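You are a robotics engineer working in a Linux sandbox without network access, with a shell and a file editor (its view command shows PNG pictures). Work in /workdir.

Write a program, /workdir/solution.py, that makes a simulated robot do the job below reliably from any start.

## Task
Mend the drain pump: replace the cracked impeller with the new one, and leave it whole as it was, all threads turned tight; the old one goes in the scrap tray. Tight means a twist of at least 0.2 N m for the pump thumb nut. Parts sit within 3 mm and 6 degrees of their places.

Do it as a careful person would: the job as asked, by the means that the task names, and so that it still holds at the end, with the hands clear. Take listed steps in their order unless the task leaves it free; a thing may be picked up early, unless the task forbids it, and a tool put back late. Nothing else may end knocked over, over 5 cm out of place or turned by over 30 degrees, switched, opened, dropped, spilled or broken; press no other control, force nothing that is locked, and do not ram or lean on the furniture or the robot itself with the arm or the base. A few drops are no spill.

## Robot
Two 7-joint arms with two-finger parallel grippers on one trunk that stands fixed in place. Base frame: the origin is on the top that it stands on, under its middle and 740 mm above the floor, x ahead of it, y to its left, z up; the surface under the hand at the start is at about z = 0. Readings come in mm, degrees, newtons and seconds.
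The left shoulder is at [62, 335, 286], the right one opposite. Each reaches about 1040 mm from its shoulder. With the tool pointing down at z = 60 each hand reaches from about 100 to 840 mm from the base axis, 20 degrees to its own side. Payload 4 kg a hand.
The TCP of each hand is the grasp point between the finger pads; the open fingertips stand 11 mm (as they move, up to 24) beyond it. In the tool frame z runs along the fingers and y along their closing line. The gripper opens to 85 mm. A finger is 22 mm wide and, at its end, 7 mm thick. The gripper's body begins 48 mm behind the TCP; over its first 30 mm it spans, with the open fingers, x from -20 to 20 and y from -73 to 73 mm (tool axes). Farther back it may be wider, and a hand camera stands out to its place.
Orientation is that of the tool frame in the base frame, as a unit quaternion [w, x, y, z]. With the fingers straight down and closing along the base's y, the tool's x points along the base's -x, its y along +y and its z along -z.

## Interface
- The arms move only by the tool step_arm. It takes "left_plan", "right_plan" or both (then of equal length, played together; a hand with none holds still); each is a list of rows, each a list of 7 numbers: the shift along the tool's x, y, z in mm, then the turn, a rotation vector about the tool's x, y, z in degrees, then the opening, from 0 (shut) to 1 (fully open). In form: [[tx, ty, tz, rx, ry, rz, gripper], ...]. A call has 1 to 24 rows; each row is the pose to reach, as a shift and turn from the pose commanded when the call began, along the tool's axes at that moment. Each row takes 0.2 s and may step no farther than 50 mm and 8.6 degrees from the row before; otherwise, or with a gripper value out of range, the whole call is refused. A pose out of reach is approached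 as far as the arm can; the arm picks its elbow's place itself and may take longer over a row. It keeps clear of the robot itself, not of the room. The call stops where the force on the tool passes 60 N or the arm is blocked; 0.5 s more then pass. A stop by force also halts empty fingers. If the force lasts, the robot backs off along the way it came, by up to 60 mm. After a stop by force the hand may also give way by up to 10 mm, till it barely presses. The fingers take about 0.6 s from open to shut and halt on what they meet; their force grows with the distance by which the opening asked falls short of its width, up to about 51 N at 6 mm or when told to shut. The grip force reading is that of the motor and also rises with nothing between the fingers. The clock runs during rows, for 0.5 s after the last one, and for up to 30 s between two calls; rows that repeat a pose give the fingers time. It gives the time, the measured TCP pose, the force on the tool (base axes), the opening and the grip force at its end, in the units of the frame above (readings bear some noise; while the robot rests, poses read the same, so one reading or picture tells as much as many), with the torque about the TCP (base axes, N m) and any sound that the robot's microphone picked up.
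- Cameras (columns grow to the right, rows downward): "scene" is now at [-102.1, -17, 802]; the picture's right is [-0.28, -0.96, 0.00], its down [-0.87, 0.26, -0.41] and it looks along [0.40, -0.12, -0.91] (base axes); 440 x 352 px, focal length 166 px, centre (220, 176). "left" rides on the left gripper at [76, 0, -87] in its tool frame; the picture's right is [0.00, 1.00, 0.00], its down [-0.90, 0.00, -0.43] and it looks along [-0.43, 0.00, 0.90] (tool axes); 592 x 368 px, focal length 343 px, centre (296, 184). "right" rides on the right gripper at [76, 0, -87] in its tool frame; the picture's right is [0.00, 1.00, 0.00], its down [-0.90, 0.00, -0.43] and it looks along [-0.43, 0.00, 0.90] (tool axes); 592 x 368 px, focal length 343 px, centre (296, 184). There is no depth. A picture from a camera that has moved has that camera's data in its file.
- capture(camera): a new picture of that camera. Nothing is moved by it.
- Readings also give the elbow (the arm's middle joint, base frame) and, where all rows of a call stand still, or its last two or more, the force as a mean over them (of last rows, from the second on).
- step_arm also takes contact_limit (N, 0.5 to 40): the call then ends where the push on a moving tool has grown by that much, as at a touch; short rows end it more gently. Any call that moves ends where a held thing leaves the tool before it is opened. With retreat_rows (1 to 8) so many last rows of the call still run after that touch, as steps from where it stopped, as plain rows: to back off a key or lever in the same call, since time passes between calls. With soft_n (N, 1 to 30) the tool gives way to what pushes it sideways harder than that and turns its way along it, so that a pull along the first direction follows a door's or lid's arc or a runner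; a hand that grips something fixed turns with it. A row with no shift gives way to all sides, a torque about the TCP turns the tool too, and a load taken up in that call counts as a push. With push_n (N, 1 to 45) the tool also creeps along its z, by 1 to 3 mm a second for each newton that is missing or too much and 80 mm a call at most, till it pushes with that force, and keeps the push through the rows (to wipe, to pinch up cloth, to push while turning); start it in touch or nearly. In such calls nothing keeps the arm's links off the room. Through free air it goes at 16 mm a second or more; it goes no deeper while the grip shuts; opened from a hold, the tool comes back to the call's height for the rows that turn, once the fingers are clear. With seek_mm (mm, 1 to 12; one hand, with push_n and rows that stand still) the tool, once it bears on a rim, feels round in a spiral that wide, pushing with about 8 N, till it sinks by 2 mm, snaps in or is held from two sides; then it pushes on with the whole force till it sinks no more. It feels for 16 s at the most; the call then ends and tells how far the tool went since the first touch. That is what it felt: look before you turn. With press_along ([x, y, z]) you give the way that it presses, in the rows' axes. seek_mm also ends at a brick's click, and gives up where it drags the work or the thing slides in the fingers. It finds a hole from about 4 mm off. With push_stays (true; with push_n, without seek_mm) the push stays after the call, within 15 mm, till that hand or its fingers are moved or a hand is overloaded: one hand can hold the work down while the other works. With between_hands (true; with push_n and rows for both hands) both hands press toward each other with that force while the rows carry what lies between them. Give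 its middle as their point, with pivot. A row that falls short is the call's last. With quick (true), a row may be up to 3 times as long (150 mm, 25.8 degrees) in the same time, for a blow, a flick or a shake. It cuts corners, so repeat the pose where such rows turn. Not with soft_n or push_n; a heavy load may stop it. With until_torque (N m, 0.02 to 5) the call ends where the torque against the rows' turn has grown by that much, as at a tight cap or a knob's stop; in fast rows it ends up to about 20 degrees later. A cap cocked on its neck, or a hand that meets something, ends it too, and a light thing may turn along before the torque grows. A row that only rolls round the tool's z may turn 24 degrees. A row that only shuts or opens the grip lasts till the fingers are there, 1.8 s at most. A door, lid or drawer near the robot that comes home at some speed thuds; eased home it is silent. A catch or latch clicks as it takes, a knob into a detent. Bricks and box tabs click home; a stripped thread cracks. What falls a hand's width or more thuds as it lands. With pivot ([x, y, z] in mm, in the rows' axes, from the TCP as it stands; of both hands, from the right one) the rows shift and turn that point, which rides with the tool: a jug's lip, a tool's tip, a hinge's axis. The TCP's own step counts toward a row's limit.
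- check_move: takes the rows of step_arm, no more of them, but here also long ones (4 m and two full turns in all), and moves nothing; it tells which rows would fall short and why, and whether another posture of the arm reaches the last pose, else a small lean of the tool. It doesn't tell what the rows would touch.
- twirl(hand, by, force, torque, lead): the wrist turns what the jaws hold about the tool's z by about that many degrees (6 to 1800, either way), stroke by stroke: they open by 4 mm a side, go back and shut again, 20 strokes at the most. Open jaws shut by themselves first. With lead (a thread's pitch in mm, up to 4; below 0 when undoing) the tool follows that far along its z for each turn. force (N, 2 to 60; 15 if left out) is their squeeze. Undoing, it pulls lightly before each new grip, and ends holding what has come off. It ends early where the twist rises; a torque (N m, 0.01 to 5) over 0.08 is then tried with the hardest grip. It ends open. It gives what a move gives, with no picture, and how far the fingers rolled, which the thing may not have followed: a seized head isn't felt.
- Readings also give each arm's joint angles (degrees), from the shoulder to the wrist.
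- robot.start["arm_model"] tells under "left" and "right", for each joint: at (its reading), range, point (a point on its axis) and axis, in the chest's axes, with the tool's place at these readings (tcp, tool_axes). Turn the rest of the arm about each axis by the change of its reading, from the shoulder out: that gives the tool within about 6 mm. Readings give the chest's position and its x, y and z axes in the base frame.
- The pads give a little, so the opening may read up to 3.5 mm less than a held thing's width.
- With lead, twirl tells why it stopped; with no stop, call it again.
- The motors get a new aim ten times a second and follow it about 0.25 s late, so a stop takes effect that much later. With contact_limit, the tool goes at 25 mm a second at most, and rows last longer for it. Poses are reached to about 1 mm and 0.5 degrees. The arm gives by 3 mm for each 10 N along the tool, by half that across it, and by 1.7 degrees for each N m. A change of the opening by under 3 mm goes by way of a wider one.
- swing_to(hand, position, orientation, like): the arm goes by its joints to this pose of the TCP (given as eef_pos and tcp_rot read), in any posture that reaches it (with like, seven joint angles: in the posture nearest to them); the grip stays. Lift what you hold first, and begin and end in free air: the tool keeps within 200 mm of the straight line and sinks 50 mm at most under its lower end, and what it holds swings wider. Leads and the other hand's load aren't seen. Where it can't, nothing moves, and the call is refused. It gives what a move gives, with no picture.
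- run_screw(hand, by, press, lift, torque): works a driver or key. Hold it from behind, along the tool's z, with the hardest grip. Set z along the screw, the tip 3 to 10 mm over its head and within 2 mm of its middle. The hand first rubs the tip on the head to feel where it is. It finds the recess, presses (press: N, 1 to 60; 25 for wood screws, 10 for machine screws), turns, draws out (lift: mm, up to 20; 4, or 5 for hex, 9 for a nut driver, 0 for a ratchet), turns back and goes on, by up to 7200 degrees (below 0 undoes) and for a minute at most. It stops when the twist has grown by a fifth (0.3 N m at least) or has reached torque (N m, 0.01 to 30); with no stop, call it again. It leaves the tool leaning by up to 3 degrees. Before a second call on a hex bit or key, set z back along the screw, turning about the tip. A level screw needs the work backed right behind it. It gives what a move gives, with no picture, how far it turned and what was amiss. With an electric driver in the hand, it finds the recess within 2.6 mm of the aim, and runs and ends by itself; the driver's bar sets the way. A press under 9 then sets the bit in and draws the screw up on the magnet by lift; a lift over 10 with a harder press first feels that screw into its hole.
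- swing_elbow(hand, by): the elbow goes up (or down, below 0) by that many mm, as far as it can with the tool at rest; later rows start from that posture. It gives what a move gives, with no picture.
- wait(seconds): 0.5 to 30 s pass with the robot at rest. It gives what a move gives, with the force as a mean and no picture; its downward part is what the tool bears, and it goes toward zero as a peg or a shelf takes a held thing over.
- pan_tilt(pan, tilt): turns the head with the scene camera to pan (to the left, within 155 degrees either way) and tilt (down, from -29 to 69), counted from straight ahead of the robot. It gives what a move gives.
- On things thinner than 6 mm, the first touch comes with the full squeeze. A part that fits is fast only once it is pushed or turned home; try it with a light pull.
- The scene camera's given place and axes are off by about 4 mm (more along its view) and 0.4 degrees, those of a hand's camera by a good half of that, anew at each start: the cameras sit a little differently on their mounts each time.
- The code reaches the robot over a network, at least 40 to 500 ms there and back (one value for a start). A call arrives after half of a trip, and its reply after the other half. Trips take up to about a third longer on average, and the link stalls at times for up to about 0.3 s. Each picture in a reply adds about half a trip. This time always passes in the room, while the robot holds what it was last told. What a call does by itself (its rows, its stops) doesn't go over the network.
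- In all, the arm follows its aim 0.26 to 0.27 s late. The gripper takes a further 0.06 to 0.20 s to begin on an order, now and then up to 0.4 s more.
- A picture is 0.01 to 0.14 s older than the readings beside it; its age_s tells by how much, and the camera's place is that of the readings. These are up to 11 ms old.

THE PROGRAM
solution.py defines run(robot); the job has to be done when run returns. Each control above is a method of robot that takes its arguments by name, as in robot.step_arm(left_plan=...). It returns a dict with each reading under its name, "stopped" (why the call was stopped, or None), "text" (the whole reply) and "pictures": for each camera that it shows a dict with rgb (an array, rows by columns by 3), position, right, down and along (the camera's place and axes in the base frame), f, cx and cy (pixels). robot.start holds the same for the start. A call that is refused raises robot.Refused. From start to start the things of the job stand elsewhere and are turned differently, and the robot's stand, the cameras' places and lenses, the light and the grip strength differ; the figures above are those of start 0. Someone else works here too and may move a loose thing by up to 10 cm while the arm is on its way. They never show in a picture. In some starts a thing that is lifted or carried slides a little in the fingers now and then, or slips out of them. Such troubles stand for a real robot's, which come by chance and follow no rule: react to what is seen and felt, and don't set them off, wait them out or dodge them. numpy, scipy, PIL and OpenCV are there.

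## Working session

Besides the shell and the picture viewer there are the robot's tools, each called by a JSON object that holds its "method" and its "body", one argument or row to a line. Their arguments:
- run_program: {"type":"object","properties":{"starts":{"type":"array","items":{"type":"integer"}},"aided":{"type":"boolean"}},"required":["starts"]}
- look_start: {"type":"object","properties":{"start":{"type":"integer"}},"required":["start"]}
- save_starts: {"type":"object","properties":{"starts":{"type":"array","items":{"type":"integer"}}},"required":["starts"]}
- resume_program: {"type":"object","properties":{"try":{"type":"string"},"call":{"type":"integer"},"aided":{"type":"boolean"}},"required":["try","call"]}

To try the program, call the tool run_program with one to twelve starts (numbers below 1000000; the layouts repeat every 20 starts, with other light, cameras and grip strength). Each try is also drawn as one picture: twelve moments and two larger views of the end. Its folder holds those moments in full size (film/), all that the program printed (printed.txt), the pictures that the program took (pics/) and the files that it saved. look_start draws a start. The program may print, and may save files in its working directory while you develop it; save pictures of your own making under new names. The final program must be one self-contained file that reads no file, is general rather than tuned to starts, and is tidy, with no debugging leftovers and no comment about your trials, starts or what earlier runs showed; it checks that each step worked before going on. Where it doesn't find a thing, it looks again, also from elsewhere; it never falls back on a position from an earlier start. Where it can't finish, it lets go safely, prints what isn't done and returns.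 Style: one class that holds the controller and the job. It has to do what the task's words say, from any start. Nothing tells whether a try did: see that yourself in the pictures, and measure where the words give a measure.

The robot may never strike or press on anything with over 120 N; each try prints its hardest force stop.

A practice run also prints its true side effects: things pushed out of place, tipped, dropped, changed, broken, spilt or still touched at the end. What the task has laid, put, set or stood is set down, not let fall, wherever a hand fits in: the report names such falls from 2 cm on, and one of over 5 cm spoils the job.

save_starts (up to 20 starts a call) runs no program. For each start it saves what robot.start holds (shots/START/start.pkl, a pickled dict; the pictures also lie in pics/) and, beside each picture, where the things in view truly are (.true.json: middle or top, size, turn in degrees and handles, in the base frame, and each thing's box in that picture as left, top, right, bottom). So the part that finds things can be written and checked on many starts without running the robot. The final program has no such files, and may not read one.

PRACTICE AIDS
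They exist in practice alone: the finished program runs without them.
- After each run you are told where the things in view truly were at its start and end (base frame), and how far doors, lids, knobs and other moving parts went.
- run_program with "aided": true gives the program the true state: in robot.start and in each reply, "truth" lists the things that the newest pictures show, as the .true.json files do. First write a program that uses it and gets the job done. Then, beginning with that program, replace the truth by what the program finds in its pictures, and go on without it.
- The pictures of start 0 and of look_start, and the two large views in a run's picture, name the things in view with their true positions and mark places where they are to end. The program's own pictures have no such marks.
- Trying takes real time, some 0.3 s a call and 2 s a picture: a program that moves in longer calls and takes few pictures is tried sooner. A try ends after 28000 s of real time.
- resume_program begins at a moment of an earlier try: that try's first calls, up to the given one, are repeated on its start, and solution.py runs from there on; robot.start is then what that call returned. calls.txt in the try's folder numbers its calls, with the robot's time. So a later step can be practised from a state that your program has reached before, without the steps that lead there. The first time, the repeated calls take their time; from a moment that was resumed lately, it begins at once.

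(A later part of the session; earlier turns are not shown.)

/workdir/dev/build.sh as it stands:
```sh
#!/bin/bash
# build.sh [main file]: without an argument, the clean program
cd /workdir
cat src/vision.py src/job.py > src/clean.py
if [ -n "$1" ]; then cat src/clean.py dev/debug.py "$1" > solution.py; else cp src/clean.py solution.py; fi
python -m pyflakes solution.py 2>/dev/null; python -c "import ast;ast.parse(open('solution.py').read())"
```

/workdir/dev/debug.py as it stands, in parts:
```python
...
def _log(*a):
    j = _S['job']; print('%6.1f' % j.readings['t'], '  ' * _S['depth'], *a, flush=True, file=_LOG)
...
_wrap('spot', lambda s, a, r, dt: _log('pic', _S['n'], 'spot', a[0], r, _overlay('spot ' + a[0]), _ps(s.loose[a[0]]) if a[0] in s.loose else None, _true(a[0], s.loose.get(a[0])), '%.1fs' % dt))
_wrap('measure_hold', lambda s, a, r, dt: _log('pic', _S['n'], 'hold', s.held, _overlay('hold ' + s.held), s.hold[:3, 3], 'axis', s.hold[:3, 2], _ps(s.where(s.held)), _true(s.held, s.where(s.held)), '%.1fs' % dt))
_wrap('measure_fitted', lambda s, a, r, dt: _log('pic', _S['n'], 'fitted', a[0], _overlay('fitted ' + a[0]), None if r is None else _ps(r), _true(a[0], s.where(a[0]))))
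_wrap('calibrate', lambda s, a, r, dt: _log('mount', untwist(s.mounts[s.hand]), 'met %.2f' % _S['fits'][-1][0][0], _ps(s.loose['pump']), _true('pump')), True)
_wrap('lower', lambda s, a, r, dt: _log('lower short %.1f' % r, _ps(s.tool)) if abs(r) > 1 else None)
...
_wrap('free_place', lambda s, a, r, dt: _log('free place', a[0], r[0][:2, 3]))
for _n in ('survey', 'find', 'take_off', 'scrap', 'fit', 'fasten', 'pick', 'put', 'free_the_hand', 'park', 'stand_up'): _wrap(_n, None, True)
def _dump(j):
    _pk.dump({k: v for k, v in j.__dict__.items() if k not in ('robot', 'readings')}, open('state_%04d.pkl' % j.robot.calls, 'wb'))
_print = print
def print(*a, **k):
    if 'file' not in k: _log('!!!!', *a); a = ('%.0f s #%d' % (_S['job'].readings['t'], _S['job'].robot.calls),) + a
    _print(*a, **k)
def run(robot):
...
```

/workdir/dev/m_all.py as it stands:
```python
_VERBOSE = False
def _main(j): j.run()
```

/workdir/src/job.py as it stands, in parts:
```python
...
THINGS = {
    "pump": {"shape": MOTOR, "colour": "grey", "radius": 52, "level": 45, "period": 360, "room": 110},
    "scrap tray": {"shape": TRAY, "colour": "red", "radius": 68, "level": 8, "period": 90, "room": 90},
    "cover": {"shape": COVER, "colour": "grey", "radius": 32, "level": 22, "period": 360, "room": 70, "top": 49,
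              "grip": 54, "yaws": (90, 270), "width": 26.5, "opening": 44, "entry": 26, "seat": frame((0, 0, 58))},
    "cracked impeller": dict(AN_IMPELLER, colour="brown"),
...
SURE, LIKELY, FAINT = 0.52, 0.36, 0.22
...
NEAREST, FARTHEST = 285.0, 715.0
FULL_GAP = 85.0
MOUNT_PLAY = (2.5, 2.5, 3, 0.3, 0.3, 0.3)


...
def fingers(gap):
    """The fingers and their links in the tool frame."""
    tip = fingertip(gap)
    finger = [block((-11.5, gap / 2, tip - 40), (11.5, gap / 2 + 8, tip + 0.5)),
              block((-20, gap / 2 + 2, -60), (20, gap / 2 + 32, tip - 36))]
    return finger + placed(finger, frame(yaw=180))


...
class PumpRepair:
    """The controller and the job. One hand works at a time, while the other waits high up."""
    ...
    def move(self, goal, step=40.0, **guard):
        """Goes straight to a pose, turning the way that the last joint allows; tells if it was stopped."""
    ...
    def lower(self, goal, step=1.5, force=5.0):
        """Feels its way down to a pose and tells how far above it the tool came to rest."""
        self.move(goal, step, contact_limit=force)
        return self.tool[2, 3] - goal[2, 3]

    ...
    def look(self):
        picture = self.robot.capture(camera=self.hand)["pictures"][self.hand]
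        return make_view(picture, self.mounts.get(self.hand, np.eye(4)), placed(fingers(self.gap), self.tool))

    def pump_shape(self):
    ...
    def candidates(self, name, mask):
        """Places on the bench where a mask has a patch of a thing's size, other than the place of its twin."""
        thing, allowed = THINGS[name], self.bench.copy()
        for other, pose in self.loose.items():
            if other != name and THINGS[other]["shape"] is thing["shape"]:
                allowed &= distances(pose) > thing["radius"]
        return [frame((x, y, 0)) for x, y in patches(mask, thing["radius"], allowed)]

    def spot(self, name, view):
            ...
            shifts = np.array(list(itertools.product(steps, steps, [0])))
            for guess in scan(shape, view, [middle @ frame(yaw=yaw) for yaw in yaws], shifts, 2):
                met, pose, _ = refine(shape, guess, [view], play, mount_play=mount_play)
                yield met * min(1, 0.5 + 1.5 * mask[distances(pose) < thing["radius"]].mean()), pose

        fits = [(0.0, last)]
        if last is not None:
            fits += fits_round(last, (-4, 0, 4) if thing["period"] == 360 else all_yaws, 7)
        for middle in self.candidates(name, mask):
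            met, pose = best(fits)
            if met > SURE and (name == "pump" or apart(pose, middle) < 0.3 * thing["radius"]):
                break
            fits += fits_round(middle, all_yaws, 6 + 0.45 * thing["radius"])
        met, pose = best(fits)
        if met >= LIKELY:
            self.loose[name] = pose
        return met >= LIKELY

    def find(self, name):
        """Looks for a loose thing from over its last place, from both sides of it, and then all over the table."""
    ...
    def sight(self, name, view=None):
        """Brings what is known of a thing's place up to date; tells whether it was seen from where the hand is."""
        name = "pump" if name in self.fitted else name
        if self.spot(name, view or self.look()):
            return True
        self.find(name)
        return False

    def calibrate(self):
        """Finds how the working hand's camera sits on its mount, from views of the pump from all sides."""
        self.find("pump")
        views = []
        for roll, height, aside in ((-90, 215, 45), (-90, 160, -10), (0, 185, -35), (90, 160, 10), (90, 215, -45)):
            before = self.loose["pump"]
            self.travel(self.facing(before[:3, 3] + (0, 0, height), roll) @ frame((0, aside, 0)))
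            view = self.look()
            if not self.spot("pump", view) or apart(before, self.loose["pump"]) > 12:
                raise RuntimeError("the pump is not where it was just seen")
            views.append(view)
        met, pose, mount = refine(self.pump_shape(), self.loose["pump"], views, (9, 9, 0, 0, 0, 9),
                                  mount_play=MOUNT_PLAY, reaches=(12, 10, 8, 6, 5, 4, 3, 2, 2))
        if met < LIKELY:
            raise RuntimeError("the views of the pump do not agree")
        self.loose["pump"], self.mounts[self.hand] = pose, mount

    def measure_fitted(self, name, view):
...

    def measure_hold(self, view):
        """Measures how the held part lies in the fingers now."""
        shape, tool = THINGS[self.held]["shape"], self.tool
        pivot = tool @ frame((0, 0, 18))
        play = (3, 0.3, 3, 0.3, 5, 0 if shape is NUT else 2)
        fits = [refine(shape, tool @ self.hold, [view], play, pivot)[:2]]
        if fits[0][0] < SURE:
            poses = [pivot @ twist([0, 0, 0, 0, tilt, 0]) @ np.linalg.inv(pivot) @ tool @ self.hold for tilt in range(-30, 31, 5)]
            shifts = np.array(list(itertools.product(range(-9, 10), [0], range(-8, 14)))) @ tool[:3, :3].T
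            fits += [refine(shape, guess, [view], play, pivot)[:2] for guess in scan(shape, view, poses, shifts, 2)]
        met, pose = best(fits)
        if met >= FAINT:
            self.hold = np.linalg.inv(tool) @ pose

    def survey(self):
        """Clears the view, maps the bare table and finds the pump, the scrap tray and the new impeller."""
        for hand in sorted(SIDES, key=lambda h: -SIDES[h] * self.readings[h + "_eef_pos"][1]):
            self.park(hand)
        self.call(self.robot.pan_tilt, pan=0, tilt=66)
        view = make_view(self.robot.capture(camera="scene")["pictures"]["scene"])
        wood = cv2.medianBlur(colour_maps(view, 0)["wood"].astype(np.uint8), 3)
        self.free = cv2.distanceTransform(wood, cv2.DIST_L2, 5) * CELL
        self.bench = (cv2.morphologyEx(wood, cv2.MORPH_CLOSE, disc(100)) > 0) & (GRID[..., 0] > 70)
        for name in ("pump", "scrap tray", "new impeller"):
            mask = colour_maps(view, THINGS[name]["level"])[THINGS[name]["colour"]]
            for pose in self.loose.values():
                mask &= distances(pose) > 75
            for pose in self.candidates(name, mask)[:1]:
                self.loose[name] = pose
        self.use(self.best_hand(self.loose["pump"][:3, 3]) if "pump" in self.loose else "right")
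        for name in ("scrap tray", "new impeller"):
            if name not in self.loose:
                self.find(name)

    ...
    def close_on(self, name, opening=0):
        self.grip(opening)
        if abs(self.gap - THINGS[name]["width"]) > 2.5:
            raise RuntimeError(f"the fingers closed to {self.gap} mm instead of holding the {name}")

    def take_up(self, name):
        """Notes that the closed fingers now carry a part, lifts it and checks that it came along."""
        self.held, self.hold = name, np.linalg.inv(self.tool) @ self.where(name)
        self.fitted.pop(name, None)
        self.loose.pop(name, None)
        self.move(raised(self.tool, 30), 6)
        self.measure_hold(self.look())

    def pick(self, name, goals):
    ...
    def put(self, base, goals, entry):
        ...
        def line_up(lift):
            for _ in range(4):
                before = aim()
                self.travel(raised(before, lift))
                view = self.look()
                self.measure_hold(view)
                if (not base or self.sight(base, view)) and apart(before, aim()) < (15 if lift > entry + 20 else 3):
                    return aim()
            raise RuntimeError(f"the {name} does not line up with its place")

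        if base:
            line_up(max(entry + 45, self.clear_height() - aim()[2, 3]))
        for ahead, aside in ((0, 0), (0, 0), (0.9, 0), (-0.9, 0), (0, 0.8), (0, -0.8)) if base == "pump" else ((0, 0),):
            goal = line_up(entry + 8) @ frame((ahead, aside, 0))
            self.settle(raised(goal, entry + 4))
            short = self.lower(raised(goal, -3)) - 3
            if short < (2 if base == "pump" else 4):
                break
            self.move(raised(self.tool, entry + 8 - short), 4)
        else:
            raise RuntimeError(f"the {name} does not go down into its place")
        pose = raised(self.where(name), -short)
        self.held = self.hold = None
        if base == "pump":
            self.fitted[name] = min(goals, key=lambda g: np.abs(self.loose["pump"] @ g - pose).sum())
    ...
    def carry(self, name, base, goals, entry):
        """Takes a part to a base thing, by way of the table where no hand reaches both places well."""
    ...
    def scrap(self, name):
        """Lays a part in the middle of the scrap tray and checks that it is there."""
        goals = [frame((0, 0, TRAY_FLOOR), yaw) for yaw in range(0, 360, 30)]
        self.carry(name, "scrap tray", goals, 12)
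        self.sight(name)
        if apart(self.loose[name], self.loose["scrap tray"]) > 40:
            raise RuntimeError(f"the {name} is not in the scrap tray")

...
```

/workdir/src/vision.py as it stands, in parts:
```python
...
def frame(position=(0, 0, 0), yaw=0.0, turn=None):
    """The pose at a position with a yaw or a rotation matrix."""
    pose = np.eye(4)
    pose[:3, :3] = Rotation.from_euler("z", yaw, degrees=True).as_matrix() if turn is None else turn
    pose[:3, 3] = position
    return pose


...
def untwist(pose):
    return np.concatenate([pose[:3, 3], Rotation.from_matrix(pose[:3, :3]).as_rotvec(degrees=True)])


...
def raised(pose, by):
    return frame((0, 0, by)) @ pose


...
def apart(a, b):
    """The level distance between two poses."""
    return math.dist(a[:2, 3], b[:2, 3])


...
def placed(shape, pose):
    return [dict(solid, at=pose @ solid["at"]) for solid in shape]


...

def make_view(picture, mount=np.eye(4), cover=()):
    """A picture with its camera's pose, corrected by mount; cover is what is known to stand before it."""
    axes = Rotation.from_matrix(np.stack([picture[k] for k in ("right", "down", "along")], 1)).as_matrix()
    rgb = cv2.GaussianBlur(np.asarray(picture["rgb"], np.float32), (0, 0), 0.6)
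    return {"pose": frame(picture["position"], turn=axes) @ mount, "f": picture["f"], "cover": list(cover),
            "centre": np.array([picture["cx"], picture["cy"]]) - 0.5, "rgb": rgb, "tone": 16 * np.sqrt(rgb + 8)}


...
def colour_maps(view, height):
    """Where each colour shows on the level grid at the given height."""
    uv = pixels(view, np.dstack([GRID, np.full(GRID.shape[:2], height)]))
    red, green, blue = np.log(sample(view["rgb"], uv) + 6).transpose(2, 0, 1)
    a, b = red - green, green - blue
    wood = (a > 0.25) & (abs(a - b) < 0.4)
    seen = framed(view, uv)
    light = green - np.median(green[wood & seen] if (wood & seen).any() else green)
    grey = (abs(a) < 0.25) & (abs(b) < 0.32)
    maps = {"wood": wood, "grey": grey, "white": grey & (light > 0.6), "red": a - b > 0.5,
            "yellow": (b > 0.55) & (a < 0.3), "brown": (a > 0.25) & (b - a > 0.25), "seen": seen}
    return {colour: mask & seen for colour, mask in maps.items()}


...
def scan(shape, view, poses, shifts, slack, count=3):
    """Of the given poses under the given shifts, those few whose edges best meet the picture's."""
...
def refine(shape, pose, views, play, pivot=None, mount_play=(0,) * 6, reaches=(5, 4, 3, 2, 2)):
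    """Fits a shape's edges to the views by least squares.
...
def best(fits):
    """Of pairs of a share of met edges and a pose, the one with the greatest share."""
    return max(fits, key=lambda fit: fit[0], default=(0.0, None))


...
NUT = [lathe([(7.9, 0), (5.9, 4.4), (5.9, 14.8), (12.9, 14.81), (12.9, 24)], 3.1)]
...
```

```bash
cd /workdir; python - <<'E'
import re
p='src/vision.py'; s=open(p).read()
s=s.replace('''def make_view(picture, mount=np.eye(4), cover=()):
    """A picture with its camera's pose, corrected by mount; cover is what is known to stand before it."""
    axes = Rotation.from_matrix(np.stack([picture[k] for k in ("right", "down", "along")], 1)).as_matrix()
    rgb = cv2.GaussianBlur(np.asarray(picture["rgb"], np.float32), (0, 0), 0.6)
    return {"pose": frame(picture["position"], turn=axes) @ mount, "f": picture["f"], "cover": list(cover),
''','''def make_view(picture, mount=np.eye(4), cover=(), bias=0.0):
    """A picture with its camera's pose, corrected by mount and bias; cover is what stands before the camera."""
    axes = Rotation.from_matrix(np.stack([picture[k] for k in ("right", "down", "along")], 1)).as_matrix()
    rgb = cv2.GaussianBlur(np.asarray(picture["rgb"], np.float32), (0, 0), 0.6)
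    pose = frame(np.subtract(picture["position"], bias), turn=axes) @ mount
    return {"pose": pose, "f": picture["f"], "cover": list(cover),
''')
s=s.replace('''    light = green - np.median(green[wood & seen] if (wood & seen).any() else green)
    grey =''','''    light, tint = (v - np.median(v[wood & seen] if (wood & seen).any() else v) for v in (green, b - a))
    grey =''')
s=s.replace('''"brown": (a > 0.25) & (b - a > 0.25), "seen": seen}''','''"brown": (a > 0.25) & (tint > 0.1), "seen": seen}''')
open(p,'w').write(s)

p='src/job.py'; s=open(p).read()
s=s.replace('''        return make_view(picture, self.mounts.get(self.hand, np.eye(4)), placed(fingers(self.gap), self.tool))
''','''        mount, bias = self.mounts.get(self.hand, (np.eye(4), 0.0))
        return make_view(picture, mount, placed(fingers(self.gap), self.tool), bias)
''')
s=s.replace('''        """Finds how the working hand's camera sits on its mount, from views of the pump from all sides."""
        self.find("pump")
        views = []
''','''        """Finds the errors of the working hand's camera from views of the pump from all sides.

        The mount is the error that turns with the hand; the bias, against the tool's readings, does not.
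        """
        self.find("pump")
        views, arms = [], []
''')
s=s.replace('''            views.append(view)
''','''            views.append(view)
            arms.extend(view["pose"][:3, 3] - self.tool[:3, 3])
''')
s=s.replace('''        self.loose["pump"], self.mounts[self.hand] = pose, mount
''','''        slopes = np.vstack([np.hstack([view["pose"][:3, :3], np.eye(3, 2)]) for view in views])
        bias = np.append(np.linalg.lstsq(slopes, arms, rcond=None)[0][3:], 0)
        self.loose["pump"], self.mounts[self.hand] = frame(-bias) @ pose, (mount, bias)
''')
a=s.index('    def measure_hold(self, view):'); b=s.index('    def survey(self):')
s=s[:a]+'''    def measure_hold(self, view, axis, reach):
        """Measures where the held part is along one axis of the tool; a single view does not tell two apart."""
        shape, tool = THINGS[self.held]["shape"], self.tool
        play = np.array([0, 0.5, 0, 0, 0, 0 if shape is NUT else 2]) + 3 * np.eye(6)[axis]
        shifts = np.outer(np.arange(-reach, reach + 0.1, 0.5), tool[:3, axis])
        met, pose = best([refine(shape, guess, [view], play, tool)[:2]
                          for guess in scan(shape, view, [tool @ self.hold], shifts, 1)])
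        if met >= FAINT:
            self.hold = np.linalg.inv(tool) @ pose

'''+s[b:]
s=s.replace('''        self.move(raised(self.tool, 30), 6)
        self.measure_hold(self.look())
''','''        self.measure_hold(self.look(), ACROSS, 3)
        self.move(raised(self.tool, 30), 6)
''')
s=s.replace('''"""Notes that the closed fingers now carry a part, lifts it and checks that it came along."""''','''"""Notes how the closed fingers hold a part, and lifts it."""''')
s=s.replace("                self.measure_hold(view)\n","                self.measure_hold(view, ALONG, 12)\n")
s=s.replace('''FULL_GAP = 85.0
''','''FULL_GAP = 85.0
ACROSS, ALONG = 0, 2
''')
s=s.replace('''if abs(self.gap - THINGS[name]["width"]) > 2.5:''','''if not -3 < self.gap - THINGS[name]["width"] < 5:''')
s=s.replace('''            short = self.lower(raised(goal, -3)) - 3
            if short < (2 if base == "pump" else 4):''','''            short = self.lower(raised(goal, -4)) - 4
            if short < 3:''')
s=s.replace('''        self.carry(name, "scrap tray", goals, 12)
        self.sight(name)
''','''        if name in self.fitted or apart(self.loose[name], self.loose["scrap tray"]) > 40:
            self.carry(name, "scrap tray", goals, 12)
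        self.sight(name)
''')
s=s.replace('''        for middle in self.candidates(name, mask):
            met, pose = best(fits)
            if met > SURE and (name == "pump" or apart(pose, middle) < 0.3 * thing["radius"]):
                break
''','''        for middle in self.candidates(name, mask):
            met, pose = best(fits)
            if name == "pump" and (met > SURE or met > LIKELY and apart(pose, last) < 3):
                break
            if met > SURE and apart(pose, middle) < 0.3 * thing["radius"]:
                break
''')
s=s.replace("if name == \"pump\" and (met > SURE or met > LIKELY and apart(pose, last) < 3):","if name == \"pump\" and (met > SURE or met > LIKELY and last is not None and apart(pose, last) < 3):")
open(p,'w').write(s)

p='dev/debug.py'; s=open(p).read()
s=s.replace("_log('mount', untwist(s.mounts[s.hand]),","_log('mount', untwist(s.mounts[s.hand][0]), 'bias', s.mounts[s.hand][1],")
s=s.replace("'hold', s.held, _overlay","'hold', a[1], s.held, _overlay").replace(" 'axis', s.hold[:3, 2],","")
s=s.replace("'free_the_hand', 'park', 'stand_up')","'free_the_hand', 'stand_up')")
s=s.replace('''def _dump(j):
    _pk.dump({k: v for k, v in j.__dict__.items() if k not in ('robot', 'readings')}, open('state_%04d.pkl' % j.robot.calls, 'wb'))''','''def _dump(j):
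    _pk.dump({k: v for k, v in j.__dict__.items() if k not in ('robot',) and k != 'readings'}, open('state_%04d.pkl' % j.robot.calls, 'wb'))
_attempt = PumpRepair.attempt
def _att(self, step, *a):
    _dump(self); _log('STEP', step.__name__, a, '#%d' % self.robot.calls); return _attempt(self, step, *a)
PumpRepair.attempt = _att''')
open(p,'w').write(s)
E
dev/build.sh dev/m_all.py
```

```text
(no output)
```

{"method": "run_program", "body": {
  "starts": [2,3],
  "aided": true
}}

```text
start 2: the program ran to its end; ended at 1050 s after 655 calls; force stops 0; side effects: none; picture: runs/018_start2/film.png
truly, at the start (base frame, mm): drain pump motor middle [280.0, 49.0, 42.0], turned -90.0 degrees; new impeller middle [376.0, 277.0, 9.0], turned -56.0 degrees; pump cover middle [265.0, 49.0, 82.0], turned -90.0 degrees; pump thumb nut middle [280.0, 97.0, 84.0], turned -90.0 degrees; pump thumb nut middle [280.0, 1.0, 84.0], turned -90.0 degrees; pmp scrap top [255.0, -211.0, 4.0], turned -68.0 degrees; drain pump leaflet middle [550.0, 49.0, 133.0], turned -90.0 degrees; spares tray middle [290.0, 304.0, 7.0], turned -99.0 degrees; scrap tray middle [255.0, -211.0, 7.0], turned -68.0 degrees; green glass cloth middle [268.0, 541.0, 22.0], its own corners [[322.0, 593.0, 7.0], [283.0, 494.0, 1.0], [331.0, 511.0, 32.0], [203.0, 667.0, 1.0]], 25% lying open; red tea towel middle [315.0, -429.0, 21.0], its own corners [[189.0, -433.0, 1.0], [281.0, -479.0, 1.0], [454.0, -379.0, 1.0], [345.0, -476.0, 23.0]], 19% lying open
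truly, at the end (base frame, mm): drain pump motor middle [277.0, 47.0, 42.0], turned -92.0 degrees; new impeller middle [277.0, 47.0, 69.0], turned -92.0 degrees; pump cover middle [263.0, 48.0, 82.0], turned -92.0 degrees; pump thumb nut middle [279.0, 95.0, 84.0], turned 16.0 degrees; pump thumb nut middle [276.0, -1.0, 84.0], turned 44.0 degrees; cracked impeller middle [255.0, -210.0, 13.0], turned -128.0 degrees; pmp scrap top [255.0, -211.0, 4.0], turned -68.0 degrees
1050 s #655 The pump is mended.
1050 s #655 END real 867 s, cpu 33 s, pics 84 calls 655

start 3: the program ran to its end; ended at 607 s after 366 calls; force stops 0; side effects: none; picture: runs/018_start3/film.png
truly, at the start (base frame, mm): drain pump motor middle [209.0, -111.0, 42.0], turned -123.0 degrees; new impeller middle [295.0, 172.0, 13.0], turned -81.0 degrees; pump cover middle [196.0, -103.0, 82.0], turned -123.0 degrees; pump thumb nut middle [183.0, -152.0, 84.0], turned -123.0 degrees; pmp scrap top [316.0, -279.0, 4.0], turned -80.0 degrees; drain pump leaflet middle [578.0, -30.0, 133.0], turned -93.0 degrees; red tea towel middle [350.0, -535.0, 21.0], its own corners [[225.0, -539.0, 1.0], [316.0, -585.0, 1.0], [490.0, -485.0, 1.0], [380.0, -582.0, 23.0]], 19% lying open; scrap tray middle [316.0, -279.0, 7.0], turned -80.0 degrees; spares tray middle [290.0, 202.0, 7.0], turned -59.0 degrees
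truly, at the end (base frame, mm): drain pump motor middle [208.0, -111.0, 42.0], turned -115.0 degrees; new impeller middle [208.0, -111.0, 69.0], turned -115.0 degrees; pump cover middle [388.0, -125.0, 24.0], turned -150.0 degrees; pump thumb nut middle [267.0, 30.0, 12.0], turned 10.0 degrees; pump thumb nut middle [343.0, -43.0, 12.0], turned 24.0 degrees; cracked impeller middle [318.0, -280.0, 13.0], turned -109.0 degrees; pmp scrap top [316.0, -279.0, 4.0], turned -80.0 degrees
414 s #250 Trouble: the left hand did not get where it was sent (None)
593 s #358 Trouble: no hand can take the cover where it is
598 s #360 Trouble: no hand can take the cover where it is
599 s #361 Trouble: no hand can take the cover where it is
600 s #362 Trouble: no hand can take the cover where it is
601 s #363 Trouble: no hand can take the cover where it is
607 s #366 Not done: fit the cover; screw the first nut on tight; screw the second nut on tight
607 s #366 END real 497 s, cpu 29 s, pics 47 calls 366
```

```bash
cd /workdir; grep -E "mount|tighten|hold|short|fitted|!!!|free place|STEP|stopped" runs/018_start2/log.txt | cut -c1-215; grep -E "advance" runs/018_start2/log.txt | sed 's/elb \[[^]]*\]//' | awk 'NR%4==0' | cut -c1-150
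```

```text
   0.0  STEP g () #0
  42.1    mount [-1.63 -1.53  4.35 -0.13  0.01 -0.17] bias [-1.08 -0.1   0.  ] met 0.73 (279.9 49.6 0.0 y-90.0 l0.0) TRUE [280.0, 49.0] z0.0 yaw -90.0 tilt 0
  42.1  STEP g ('first nut',) #18
 212.0    pic 15 hold 0 first nut met 0.65 of 1 [] [-1.34  0.24 33.8 ] (282.0 95.8 85.2 y-89.8 l0.0) TRUE [281.0, 96.0] z86.0 yaw 130.0 tilt 1 0.1s
 214.1    free place first nut [237. 192.]
 224.5      pic 16 hold 2 first nut met 0.72 of 1 [] [-1.34 -0.09 33.88] (238.3 190.8 8.2 y-179.7 l0.1) TRUE [239.0, 192.0] z10.0 yaw 40.0 tilt 0 0.0s
 229.6      lower short 2.5 (238.3 193.9 32.4 y-117.1 l0.4)
 232.7  STEP g ('second nut',) #133
 395.2    pic 24 hold 0 second nut met 0.73 of 1 [] [-1.36  0.45 34.6 ] (283.7 -3.3 84.8 y-86.2 l0.0) TRUE [283.0, -3.0] z86.0 yaw 131.0 tilt 0 0.1s
 397.2    free place second nut [360. -81.]
 407.9      pic 25 hold 2 second nut met 0.72 of 1 [] [-1.36  0.51 31.02] (360.2 -80.5 11.7 y-179.7 l0.2) TRUE [360.0, -80.0] z12.0 yaw 38.0 tilt 0 0.0s
 409.1      #241 step_arm {'contact_limit': 5.0} [360.7, -80.0, 30.6] F [0.0, 0.1, 0.8] gap 24.8 q [34, 37, -8, 117, 10, 27, 3] elb [274, -195, 619] ["stopped in row 6 (right hand): the force on the tool changed by 
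 411.1      lower short 3.6 (360.7 -80.0 30.6 y-127.9 l0.3)
 414.1  STEP g ('cover',) #243
 429.1      pic 28 hold 0 cover met 0.65 of 1 [] [-0.13  0.24 54.4 ] (278.9 44.4 58.0 y-86.6 l0.0) TRUE [264.0, 44.0] z58.0 yaw -87.0 tilt 0 0.1s
 431.2    free place cover [129. 168.]
 441.8      pic 29 hold 2 cover met 0.66 of 1 [] [-0.13  0.72 54.53] (129.5 167.6 8.3 y-0.1 l0.2) TRUE [129.0, 153.0] z9.0 yaw 0.0 tilt 0 0.1s
 444.0      #264 step_arm {'contact_limit': 5.0} [129.2, 169.8, 54.2] F [0.2, -0.3, 0.8] gap 26.4 q [69, 46, -21, 93, 21, 46, -9] elb [174, -53, 578] ["stopped in row 6 (right hand): the force on the tool changed by
 446.1      lower short 3.7 (129.2 169.8 54.2 y-89.8 l0.3)
 449.1  STEP g ('cracked impeller',) #266
 474.1      mount [ 1.21  0.56  3.97 -0.11 -0.25  0.13] bias [-0.13 -0.14  0.  ] met 0.68 (279.2 45.0 0.0 y-86.7 l0.0) TRUE [279.0, 45.0] z0.0 yaw -87.0 tilt 0
 479.1      pic 36 fitted cracked impeller met 0.65 of 3 [0.64 0.46] (0.1 -0.2 60.5 y-0.2 l0.0) TRUE [279.0, 45.0] z60.0 yaw -87.0 tilt 0
 482.7      pic 37 fitted cracked impeller met 0.59 of 3 [0.58 0.44] (0.1 -0.1 60.2 y-0.1 l0.0) TRUE [279.0, 45.0] z60.0 yaw -87.0 tilt 0
 489.6      pic 38 hold 0 cracked impeller met 0.42 of 1 [] [-0.5   0.41 31.  ] (279.3 44.4 60.0 y-86.5 l0.0) TRUE [280.0, 44.0] z60.0 yaw -87.0 tilt 1 0.1s
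 495.0      pic 39 hold 2 cracked impeller met 0.53 of 1 [] [-0.5   0.06 32.06] (252.7 -209.7 130.4 y-120.0 l0.3) TRUE [254.0, -211.0] z131.0 yaw -120.0 tilt 1 0.0s
 501.0      lower short -1.9 (256.8 -209.8 54.2 y97.5 l0.2)
 501.0      pic 40 hold 2 cracked impeller met 0.51 of 1 [] [-0.5  -0.22 31.66] (256.9 -209.2 22.5 y-127.1 l0.4) TRUE [258.0, -211.0] z24.0 yaw -128.0 tilt 1 0.0s
 504.7      #302 step_arm {'contact_limit': 5.0} [255.8, -209.6, 35.2] F [0.1, -0.3, 0.1] gap 24.7 q [71, 52, 1, 78, -1, 50, 14] elb [173, 20, 549] ["stopped in row 15 (left hand): the force on the tool changed by a
 508.7      lower short 3.5 (255.8 -209.6 35.2 y97.1 l0.3)
 512.0  STEP g ('new impeller',) #305
 533.6      pic 44 hold 0 new impeller met 0.62 of 1 [] [-1.35  0.54 28.93] (374.0 276.9 -0.6 y33.6 l0.0) TRUE [375.0, 277.0] z0.0 yaw -56.0 tilt 0 0.1s
 540.3      pic 45 hold 2 new impeller met 0.76 of 1 [] [-1.35  0.66 29.43] (280.5 45.8 129.1 y3.4 l0.1) TRUE [282.0, 45.0] z130.0 yaw -87.0 tilt 0 0.1s
 543.6      pic 46 hold 2 new impeller met 0.71 of 1 [] [-1.35  0.33 28.65] (280.6 45.0 83.6 y3.3 l0.1) TRUE [282.0, 45.0] z84.0 yaw -87.0 tilt 0 0.0s
 547.0      #328 step_arm {'contact_limit': 5.0} [280.1, 45.0, 88.3] F [-1.1, -0.6, 0.9] gap 24.8 q [59, 27, 9, 121, -8, 33, -2] elb [164, 172, 661] ["stopped in row 15 (left hand): the force on the tool changed by 
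 550.8      lower short 3.6 (280.1 45.0 88.3 y138.3 l0.3)
 554.1    pic 47 fitted new impeller met 0.73 of 3 [0.72 0.51] (-0.1 0.0 59.8 y90.1 l0.0) TRUE [280.0, 45.0] z60.0 yaw -86.0 tilt 0
 554.1  STEP g ('cover',) #331
 567.1      lower short 1.2 (128.7 170.0 125.2 y-89.8 l0.1)
 577.9      pic 50 hold 0 cover met 0.65 of 1 [] [ 0.51  0.41 54.2 ] (129.3 168.7 -0.0 y-0.2 l0.0) TRUE [129.0, 153.0] z0.0 yaw 0.0 tilt 0 0.1s
 584.6      pic 51 hold 2 cover met 0.63 of 1 [] [ 0.51 -0.06 53.49] (280.9 46.0 131.5 y-86.6 l0.1) TRUE [266.0, 45.0] z131.0 yaw -87.0 tilt 0 0.1s
 587.5      pic 52 hold 2 cover met 0.64 of 1 [] [ 0.51  0.27 53.52] (279.1 43.8 91.7 y-86.5 l0.1) TRUE [264.0, 43.0] z91.0 yaw -86.0 tilt 0 0.1s
 590.9      #356 step_arm {'contact_limit': 5.0} [279.2, 44.8, 112.3] F [0.0, 0.2, -0.2] gap 26.4 q [72, 31, 18, 106, -14, 45, -43] elb [133, -121, 647] ["stopped in row 22 (right hand): the force on the tool change
 596.0      lower short 4.8 (279.2 44.8 112.3 y-176.4 l0.3)
 598.8    pic 53 fitted cover met 0.73 of 1 [] (-0.0 0.0 57.9 y0.0 l0.0) TRUE [264.0, 44.0] z58.0 yaw -86.0 tilt 0
 598.8  STEP g ('first nut',) #359
 605.7        lower short 1.1 (236.3 193.8 103.6 y-119.5 l0.3)
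 616.6        pic 56 hold 0 first nut met 0.59 of 1 [] [ 0.55  0.   32.4 ] (237.9 193.3 0.0 y-179.8 l0.0) TRUE [238.0, 193.0] z0.0 yaw 40.0 tilt 0 0.0s
 622.7        pic 57 hold 2 first nut met 0.55 of 1 [] [ 0.55  0.13 32.49] (276.7 92.8 129.0 y-176.2 l0.4) TRUE [277.0, 93.0] z129.0 yaw 44.0 tilt 0 0.0s
 625.6        pic 58 hold 2 first nut met 0.48 of 1 [] [ 0.55  0.13 31.66] (278.2 93.1 92.0 y-176.2 l0.0) TRUE [278.0, 93.0] z92.0 yaw 44.0 tilt 0 0.0s
 628.9        #383 step_arm {'contact_limit': 5.0} [275.8, 92.8, 110.4] F [0.2, 0.6, 0.5] gap 25.3 q [65, 35, 3, 97, -2, 48, 3] elb [169, -115, 628] ["stopped in row 9 (right hand): the force on the tool changed by 
 631.6        lower short 4.7 (275.8 92.8 110.4 y-116.4 l0.1)
 634.5      pic 59 fitted first nut met 0.82 of 1 [] (-48.0 -0.0 77.9 y-90.0 l0.0) TRUE [276.0, 93.0] z78.0 yaw 44.0 tilt 0
 642.4    lower short -1.2 (274.5 93.0 137.3 y-26.7 l0.3)
 790.0    #483 step_arm {'until_torque': 0.1} [276.6, 94.2, 110.7] F [-1.1, -0.6, 0.1] gap 25.1 q [30, 50, -59, 95, 48, 63, 44] elb [340, -181, 561] ['stopped in row 2 (right hand): the torque grew by the amount ask
 799.5    #492 step_arm {'push_n': 12, 'until_torque': 0.36} [276.9, 96.8, 109.6] F [-1.0, 0.2, -0.5] gap 25.1 q [52, 37, -16, 96, 13, 49, -12] elb [219, -132, 626] ['stopped in row 18 (right hand): the torque grew 
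 806.3    tighten ('first nut', 0.36) True turned 42.0 (276.9 96.8 109.6 y-118.7 l0.3) nut rel 107 z 84.0 motor [276.0, 48.0, 42.0] -91.0
 814.7    #501 step_arm {'push_n': 12, 'until_torque': 0.28} [275.6, 97.7, 110.8] F [-1.5, -0.4, 0.8] gap 25.4 q [35, 45, -48, 95, 38, 57, 6] elb [305, -170, 584] ['stopped in row 3 (right hand): the torque grew by 
 815.8    tighten ('first nut', 0.28) True turned 1.9 (275.6 97.7 110.8 y-78.2 l0.3) nut rel 108 z 84.0 motor [276.0, 48.0, 42.0] -90.0
 818.7    pic 68 fitted first nut met 0.76 of 1 [] (-48.0 -0.1 72.1 y-0.0 l0.0) TRUE [276.0, 96.0] z72.0 yaw 18.0 tilt 0
 818.7  STEP g ('second nut',) #504
 835.3        pic 71 hold 0 second nut met 0.66 of 1 [] [-0.86 -0.05 32.9 ] (360.0 -81.1 0.0 y179.7 l0.0) TRUE [360.0, -81.0] z0.0 yaw 38.0 tilt 0 0.1s
 840.6        pic 72 hold 2 second nut met 0.60 of 1 [] [-0.86 -0.39 33.67] (277.0 2.0 129.5 y-149.9 l0.3) TRUE [277.0, 2.0] z130.0 yaw 69.0 tilt 0 0.1s
 843.6        pic 73 hold 2 second nut met 0.64 of 1 [] [-0.86 -0.01 33.91] (278.9 -0.1 90.9 y-150.0 l0.3) TRUE [279.0, 0.0] z91.0 yaw 69.0 tilt 0 0.0s
 847.0        #525 step_arm {'contact_limit': 5.0} [277.0, 0.7, 115.8] F [0.3, -0.2, -0.1] gap 25.8 q [29, 33, -39, 111, 29, 46, -24] elb [259, -227, 646] ["stopped in row 8 (right hand): the force on the tool chang
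 849.3        lower short 7.9 (277.0 0.7 115.8 y-119.6 l0.4)
 850.6        pic 74 hold 2 second nut met 0.65 of 1 [] [-0.86 -0.02 33.52] (277.1 0.8 92.8 y-149.5 l0.7) TRUE [277.0, 1.0] z93.0 yaw 69.0 tilt 1 0.1s
 854.0        #531 step_arm {'contact_limit': 5.0} [276.8, 0.6, 110.7] F [-0.5, 0.1, 1.1] gap 25.8 q [30, 34, -38, 111, 29, 46, -24] elb [261, -219, 638] ["stopped in row 9 (right hand): the force on the tool change
 856.6        lower short 3.2 (276.8 0.6 110.7 y-120.0 l0.5)
 859.4      pic 75 fitted second nut met 0.73 of 1 [] (48.0 -0.0 78.5 y-60.0 l0.0) TRUE [276.0, 0.0] z78.0 yaw 69.0 tilt 0
1019.4    #634 step_arm {'until_torque': 0.1} [274.1, -0.5, 110.4] F [0.2, -0.9, 0.8] gap 25.2 q [15, 47, -67, 111, 51, 59, 31] elb [356, -258, 577] ['stopped in row 3 (right hand): the torque grew by the amount ask
1026.8    #641 step_arm {'push_n': 12, 'until_torque': 0.36} [275.1, -0.2, 111.1] F [1.4, -1.0, -0.1] gap 26.1 q [35, 31, -31, 112, 23, 43, -1] elb [240, -214, 649] ['stopped in row 9 (right hand): the torque grew b
1031.8    tighten ('second nut', 0.36) True turned 19.3 (275.1 -0.2 111.1 y-101.8 l0.3) nut rel 136 z 84.0 motor [277.0, 47.0, 42.0] -93.0
1038.9    #649 step_arm {'push_n': 12, 'until_torque': 0.28} [275.8, 0.1, 111.2] F [1.8, 0.6, -0.1] gap 25.2 q [27, 34, -42, 112, 32, 46, 2] elb [272, -230, 637] ['stopped in row 5 (right hand): the torque grew by t
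1040.9    tighten ('second nut', 0.28) True turned 8.0 (275.8 0.1 111.2 y-90.8 l0.1) nut rel 136 z 84.0 motor [277.0, 47.0, 42.0] -92.0
1044.0    pic 84 fitted second nut met 0.77 of 1 [] (48.0 -0.1 72.5 y-0.0 l0.0) TRUE [276.0, -1.0] z72.0 yaw 44.0 tilt 0
1044.0  STEP park ('right',) #652
1050.1  !!!! The pump is mended.
1050.1  !!!! END real 867 s, cpu 33 s, pics 84 calls 655
 109.2    advance -180 z 74.0 (279.4 97.4 111.9 y-26.7 l0.2) gf 15.5  nut rel 36 z 86.0 motor [280.0, 50.0, 42.0] -89.0
 155.9    advance -180 z 76.0 (277.8 100.3 111.5 y-26.3 l0.5) gf 15.2  nut rel 36 z 88.0 motor [278.0, 53.0, 42.0] -88.0
 199.5    advance -180 z 78.0 (280.3 96.3 111.2 y-26.8 l0.5) gf 15.5  nut rel 39 z 90.0 motor [281.0, 48.0, 42.0] -90.0
 280.6    advance -180 z 73.5 (281.2 -0.1 112.3 y-33.6 l0.2) gf 14.8  nut rel 220 z 86.0 motor [281.0, 48.0, 42.0] -90.0
 324.7    advance -180 z 75.5 (281.7 -0.3 110.5 y-32.9 l0.3) gf 11.9  nut rel 221 z 88.0 motor [281.0, 48.0, 42.0] -90.0
 367.4    advance -180 z 77.5 (281.7 -0.2 111.1 y-33.2 l0.2) gf 11.2  nut rel 221 z 90.0 motor [280.0, 49.0, 42.0] -90.0
 666.0    advance 181 z 77.0 (276.6 93.4 111.4 y152.7 l0.1) gf 14.6  nut rel 134 z 89.0 motor [279.0, 45.0, 42.0] -88.0
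 712.8    advance 180 z 75.0 (275.8 93.7 111.3 y153.2 l0.2) gf 11.9  nut rel 136 z 87.0 motor [278.0, 46.0, 42.0] -88.0
 757.9    advance 180 z 73.0 (278.1 94.3 110.4 y153.1 l0.3) gf 12.3  nut rel 137 z 85.0 motor [278.0, 46.0, 42.0] -89.0
 815.8    advance 2160 z 72.0 (275.6 97.7 110.8 y-78.2 l0.3) gf 39.6  nut rel 108 z 84.0 motor [276.0, 48.0, 42.0] -90.0
 916.7    advance 181 z 76.0 (275.1 1.4 109.6 y147.0 l0.3) gf 11.0  nut rel 164 z 88.0 motor [276.0, 50.0, 42.0] -92.0
 963.0    advance 180 z 74.0 (271.8 1.2 110.7 y147.4 l0.2) gf 15.0  nut rel 169 z 86.0 motor [275.0, 50.0, 42.0] -95.0
1010.6    advance 180 z 72.0 (272.5 0.9 110.2 y148.0 l0.2) gf 11.8  nut rel 167 z 84.0 motor [277.0, 48.0, 42.0] -94.0
```

```bash
cd /workdir; grep -vE "advance|spot pump" runs/018_start3/log.txt | cut -c1-235 | sed -n 8,100p
```

```text
  19.6        #7 swing_to {'hand': 'left'} [197.4, -108.1, 279.6] F [-1.5, 0.7, -0.8] gap 84.8 q [71, 12, -2, 100, 1, 53, 0] elb [95, 248, 696] 
  41.9    mount [ 2.64 -1.07  4.09 -0.31  0.    0.17] bias [ 0.41 -0.16  0.  ] met 0.58 (209.5 -111.5 0.0 y-123.3 l0.0) TRUE [209.0, -111.0] z0.0 yaw -123.0 tilt 0
  41.9  STEP g ('first nut',) #18
  41.9  > take_off first nut left #18
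 218.9    pic 15 hold 0 first nut met 0.46 of 1 [] [-0.4   0.23 33.8 ] (235.3 -68.8 85.7 y-121.7 l0.0) TRUE [235.0, -69.0] z86.0 yaw 98.0 tilt 0 0.1s
 220.9    free place first nut [267.  30.]
 220.9    > put 0 left #131
 231.4      pic 16 hold 2 first nut met 0.53 of 1 [] [-0.4   0.16 34.26] (267.0 30.2 7.8 y150.3 l0.1) TRUE [267.0, 30.0] z9.0 yaw 10.0 tilt 0 0.0s
 232.7      #138 step_arm {'contact_limit': 5.0} [267.0, 29.5, 33.4] F [0.1, -0.3, 0.5] gap 24.8 q [62, 35, 9, 122, -12, 24, 22] elb [180, 123, 632] ["stopped in row 6 (left hand): the force on the tool changed by as much as was asked;
 234.8      lower short 3.1 (267.0 29.5 33.4 y115.0 l0.1)
 237.7  STEP g ('second nut',) #140
 237.7  > take_off second nut left #140
 407.3    pic 24 hold 0 second nut met 0.51 of 1 [] [-0.61  0.11 34.4 ] (188.3 -153.8 85.7 y-115.1 l0.0) TRUE [189.0, -154.0] z87.0 yaw 89.0 tilt 0 0.0s
 409.3    free place second nut [ 138. -243.]
 409.3    > put 0 left #247
 414.5  !!!! Trouble: the left hand did not get where it was sent (None)
 414.5  > free_the_hand left #250
 414.5    free place second nut [342. -42.]
 414.5    > put 0 left #250
 423.3      pic 25 hold 2 second nut met 0.56 of 1 [] [-0.61  0.25 33.03] (341.2 -41.9 9.7 y-179.8 l0.3) TRUE [342.0, -43.0] z12.0 yaw 25.0 tilt 0 0.0s
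 428.3      lower short 1.4 (342.7 -42.8 30.4 y128.9 l0.4)
 431.1  > take_off second nut left #260
 431.1  STEP g ('cover',) #260
 431.1  > take_off cover left #260
 431.1    > pick cover left #260
 446.6      pic 28 hold 0 cover met 0.50 of 1 [] [-0.34 -0.03 54.6 ] (208.6 -110.4 58.0 y-114.8 l0.0) TRUE [195.0, -104.0] z58.0 yaw -115.0 tilt 0 0.1s
 448.7    free place cover [ 396. -138.]
 448.7    > put 0 left #274
 458.0      pic 29 hold 2 cover met 0.53 of 1 [] [-0.34  0.05 54.3 ] (396.1 -138.0 8.6 y-150.3 l0.1) TRUE [389.0, -124.0] z8.0 yaw -150.0 tilt 0 0.1s
 461.2      #283 step_arm {'contact_limit': 5.0} [396.5, -138.4, 54.5] F [0.0, -0.5, 0.3] gap 26.5 q [60, 51, 11, 77, -11, 54, 13] elb [231, 51, 550] ["stopped in row 6 (left hand): the force on the tool changed by as much as was asked
 463.3      lower short 4.2 (396.5 -138.4 54.5 y120.3 l0.3)
 466.4  STEP g ('cracked impeller',) #285
 466.4  > scrap cracked impeller left #285
 466.4    > pick cracked impeller left #285
 470.6      pic 30 fitted cracked impeller met 0.59 of 3 [0.59 0.46] (0.0 -0.1 59.8 y0.1 l0.0) TRUE [208.0, -110.0] z60.0 yaw -115.0 tilt 0
 474.4      pic 31 fitted cracked impeller met 0.46 of 3 [0.45 0.37] (0.1 -0.0 59.8 y0.3 l0.0) TRUE [208.0, -110.0] z60.0 yaw -115.0 tilt 0
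 479.8      pic 32 hold 0 cracked impeller met 0.30 of 1 [] [ 0.27 -0.22 29.  ] (208.5 -111.0 60.0 y-114.6 l0.0) TRUE [208.0, -111.0] z60.0 yaw -115.0 tilt 1 0.1s
 481.9    > put scrap tray 12 left #296
 485.1      pic 33 hold 2 cracked impeller met 0.29 of 1 [] [ 0.27  0.06 28.8 ] (324.2 -289.4 130.2 y-120.0 l0.3) TRUE [324.0, -289.0] z130.0 yaw -120.0 tilt 1 0.1s
 485.1      pic 33 spot scrap tray True met 0.60 of 6 [0.35 0.34 0.29 0.29] (317.5 -279.3 0.0 y10.4 l0.0) TRUE [316.0, -279.0] z0.0 yaw -80.0 tilt 0 0.5s
 491.0      pic 34 hold 2 cracked impeller met 0.34 of 1 [] [ 0.27  0.16 28.68] (317.0 -280.2 23.5 y-111.2 l0.1) TRUE [317.0, -280.0] z23.0 yaw -110.0 tilt 1 0.1s
 491.0      pic 34 spot scrap tray True met 0.57 of 3 [0.22 0.2 ] (317.5 -280.0 0.0 y10.2 l0.0) TRUE [316.0, -279.0] z0.0 yaw -80.0 tilt 0 0.2s
 494.3      #305 step_arm {'contact_limit': 5.0} [318.2, -280.5, 33.1] F [0.2, -0.8, 0.6] gap 24.9 q [70, 64, 9, 51, -9, 66, 1] elb [194, -24, 473] ["stopped in row 14 (left hand): the force on the tool changed by as much as was asked;
 498.1      lower short 4.4 (318.2 -280.5 33.1 y116.5 l0.2)
 500.9    pic 35 spot cracked impeller True met 0.48 of 6 [0.47 0.46 0.45 0.4 ] (318.1 -279.5 2.2 y-108.7 l0.0) TRUE [318.0, -280.0] z4.0 yaw -109.0 tilt 0 0.4s
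 500.9  STEP g ('new impeller',) #308
 500.9  > fit new impeller left #308
 500.9    > pick new impeller left #308
 509.2      lower short 2.0 (291.2 162.1 101.5 y134.8 l0.1)
 509.2      pic 36 spot new impeller False met 0.28 of 12 [0.27 0.26 0.2  0.16] (291.0 162.0 0.0 y-0.0 l0.0) TRUE [295.0, 172.0] z4.0 yaw -81.0 tilt 0 0.7s
 509.2      > find new impeller left #312
 514.5        pic 37 spot new impeller True met 0.76 of 3 [0.75 0.7 ] (295.3 172.7 5.1 y9.9 l0.0) TRUE [295.0, 172.0] z4.0 yaw -81.0 tilt 0 0.2s
 520.8      pic 38 spot new impeller True met 0.63 of 12 [0.59 0.45 0.2  0.2 ] (295.1 172.2 4.4 y9.7 l0.0) TRUE [295.0, 172.0] z4.0 yaw -81.0 tilt 0 0.7s
 524.5      pic 39 spot new impeller True met 0.57 of 6 [0.51 0.43 0.16 0.14] (295.0 172.4 3.6 y9.4 l0.0) TRUE [295.0, 172.0] z4.0 yaw -81.0 tilt 0 0.4s
 531.4      pic 40 hold 0 new impeller met 0.41 of 1 [] [-0.49 -0.11 29.75] (294.0 172.6 3.7 y9.1 l0.0) TRUE [294.0, 172.0] z4.0 yaw -81.0 tilt 2 0.1s
 533.4    > put pump 15.4 left #329
 537.4      pic 41 hold 2 new impeller met 0.57 of 1 [] [-0.49 -0.3  29.11] (208.9 -112.5 131.7 y-25.3 l0.2) TRUE [209.0, -113.0] z131.0 yaw -115.0 tilt 2 0.1s
 540.9      pic 42 hold 2 new impeller met 0.57 of 1 [] [-0.5   0.03 28.98] (210.9 -110.2 83.2 y-24.6 l0.4) TRUE [211.0, -111.0] z83.0 yaw -115.0 tilt 2 0.0s
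 544.3      #338 step_arm {'contact_limit': 5.0} [208.3, -111.0, 89.1] F [0.2, 0.4, 1.5] gap 24.8 q [75, 36, 5, 100, -4, 44, 2] elb [131, 92, 624] ["stopped in row 15 (left hand): the force on the tool changed by as much as was asked; 
 548.0      lower short 4.1 (208.3 -111.0 89.1 y109.9 l0.6)
 551.3    pic 43 fitted new impeller met 0.55 of 3 [0.54 0.41] (0.1 -0.0 59.8 y89.8 l0.0) TRUE [208.0, -111.0] z60.0 yaw -115.0 tilt 0
 551.3  STEP g ('cover',) #341
 551.3  > fit cover left #341
 551.3    > pick cover left #341
 557.9      pic 44 spot cover True met 0.98 of 12 [0.94 0.5  0.49 0.43] (425.8 49.8 0.0 y-75.5 l0.0) TRUE [388.0, -125.0] z0.0 yaw -150.0 tilt 0 3.4s
 569.3      pic 45 spot cover True met 0.63 of 12 [0.62 0.43 0.27 0.18] (317.1 108.1 0.0 y162.4 l0.0) TRUE [388.0, -125.0] z0.0 yaw -150.0 tilt 0 2.2s
 580.8      pic 46 spot cover True met 0.76 of 12 [0.74 0.68 0.2  0.12] (278.4 219.3 0.0 y-71.9 l0.0) TRUE [388.0, -125.0] z0.0 yaw -150.0 tilt 0 2.3s
 592.8      pic 47 spot cover True met 0.83 of 12 [0.8  0.77 0.42 0.34] (66.6 348.3 0.0 y-18.1 l0.0) TRUE [388.0, -125.0] z0.0 yaw -150.0 tilt 0 2.0s
 592.8  !!!! Trouble: no hand can take the cover where it is
 592.8  > free_the_hand left #358
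 597.7  > fit cover left #360
 597.7    > pick cover left #360
 597.7  !!!! Trouble: no hand can take the cover where it is
 597.7  > free_the_hand left #360
 598.8  > fit cover left #361
 598.8    > pick cover left #361
 598.8  !!!! Trouble: no hand can take the cover where it is
 598.8  > free_the_hand left #361
 599.9  > fit cover left #362
 599.9    > pick cover left #362
 599.9  !!!! Trouble: no hand can take the cover where it is
 599.9  > free_the_hand left #362
 601.0  > fit cover left #363
 601.0    > pick cover left #363
 601.0  !!!! Trouble: no hand can take the cover where it is
 601.0  STEP g () #363
 601.0  > free_the_hand left #363
 602.2  STEP park ('left',) #364
 603.5  #366 swing_to {'hand': 'left'} [326.7, 219.5, 725.8] F [0.5, 0.7, -0.1] gap 74.8 q [23, -16, 2, 52, -1, 99, 1] elb [-41, 381, 690] 
 607.2  !!!! Not done: fit the cover; screw the first nut on tight; screw the second nut on tight
 607.2  !!!! END real 497 s, cpu 29 s, pics 47 calls 366
```

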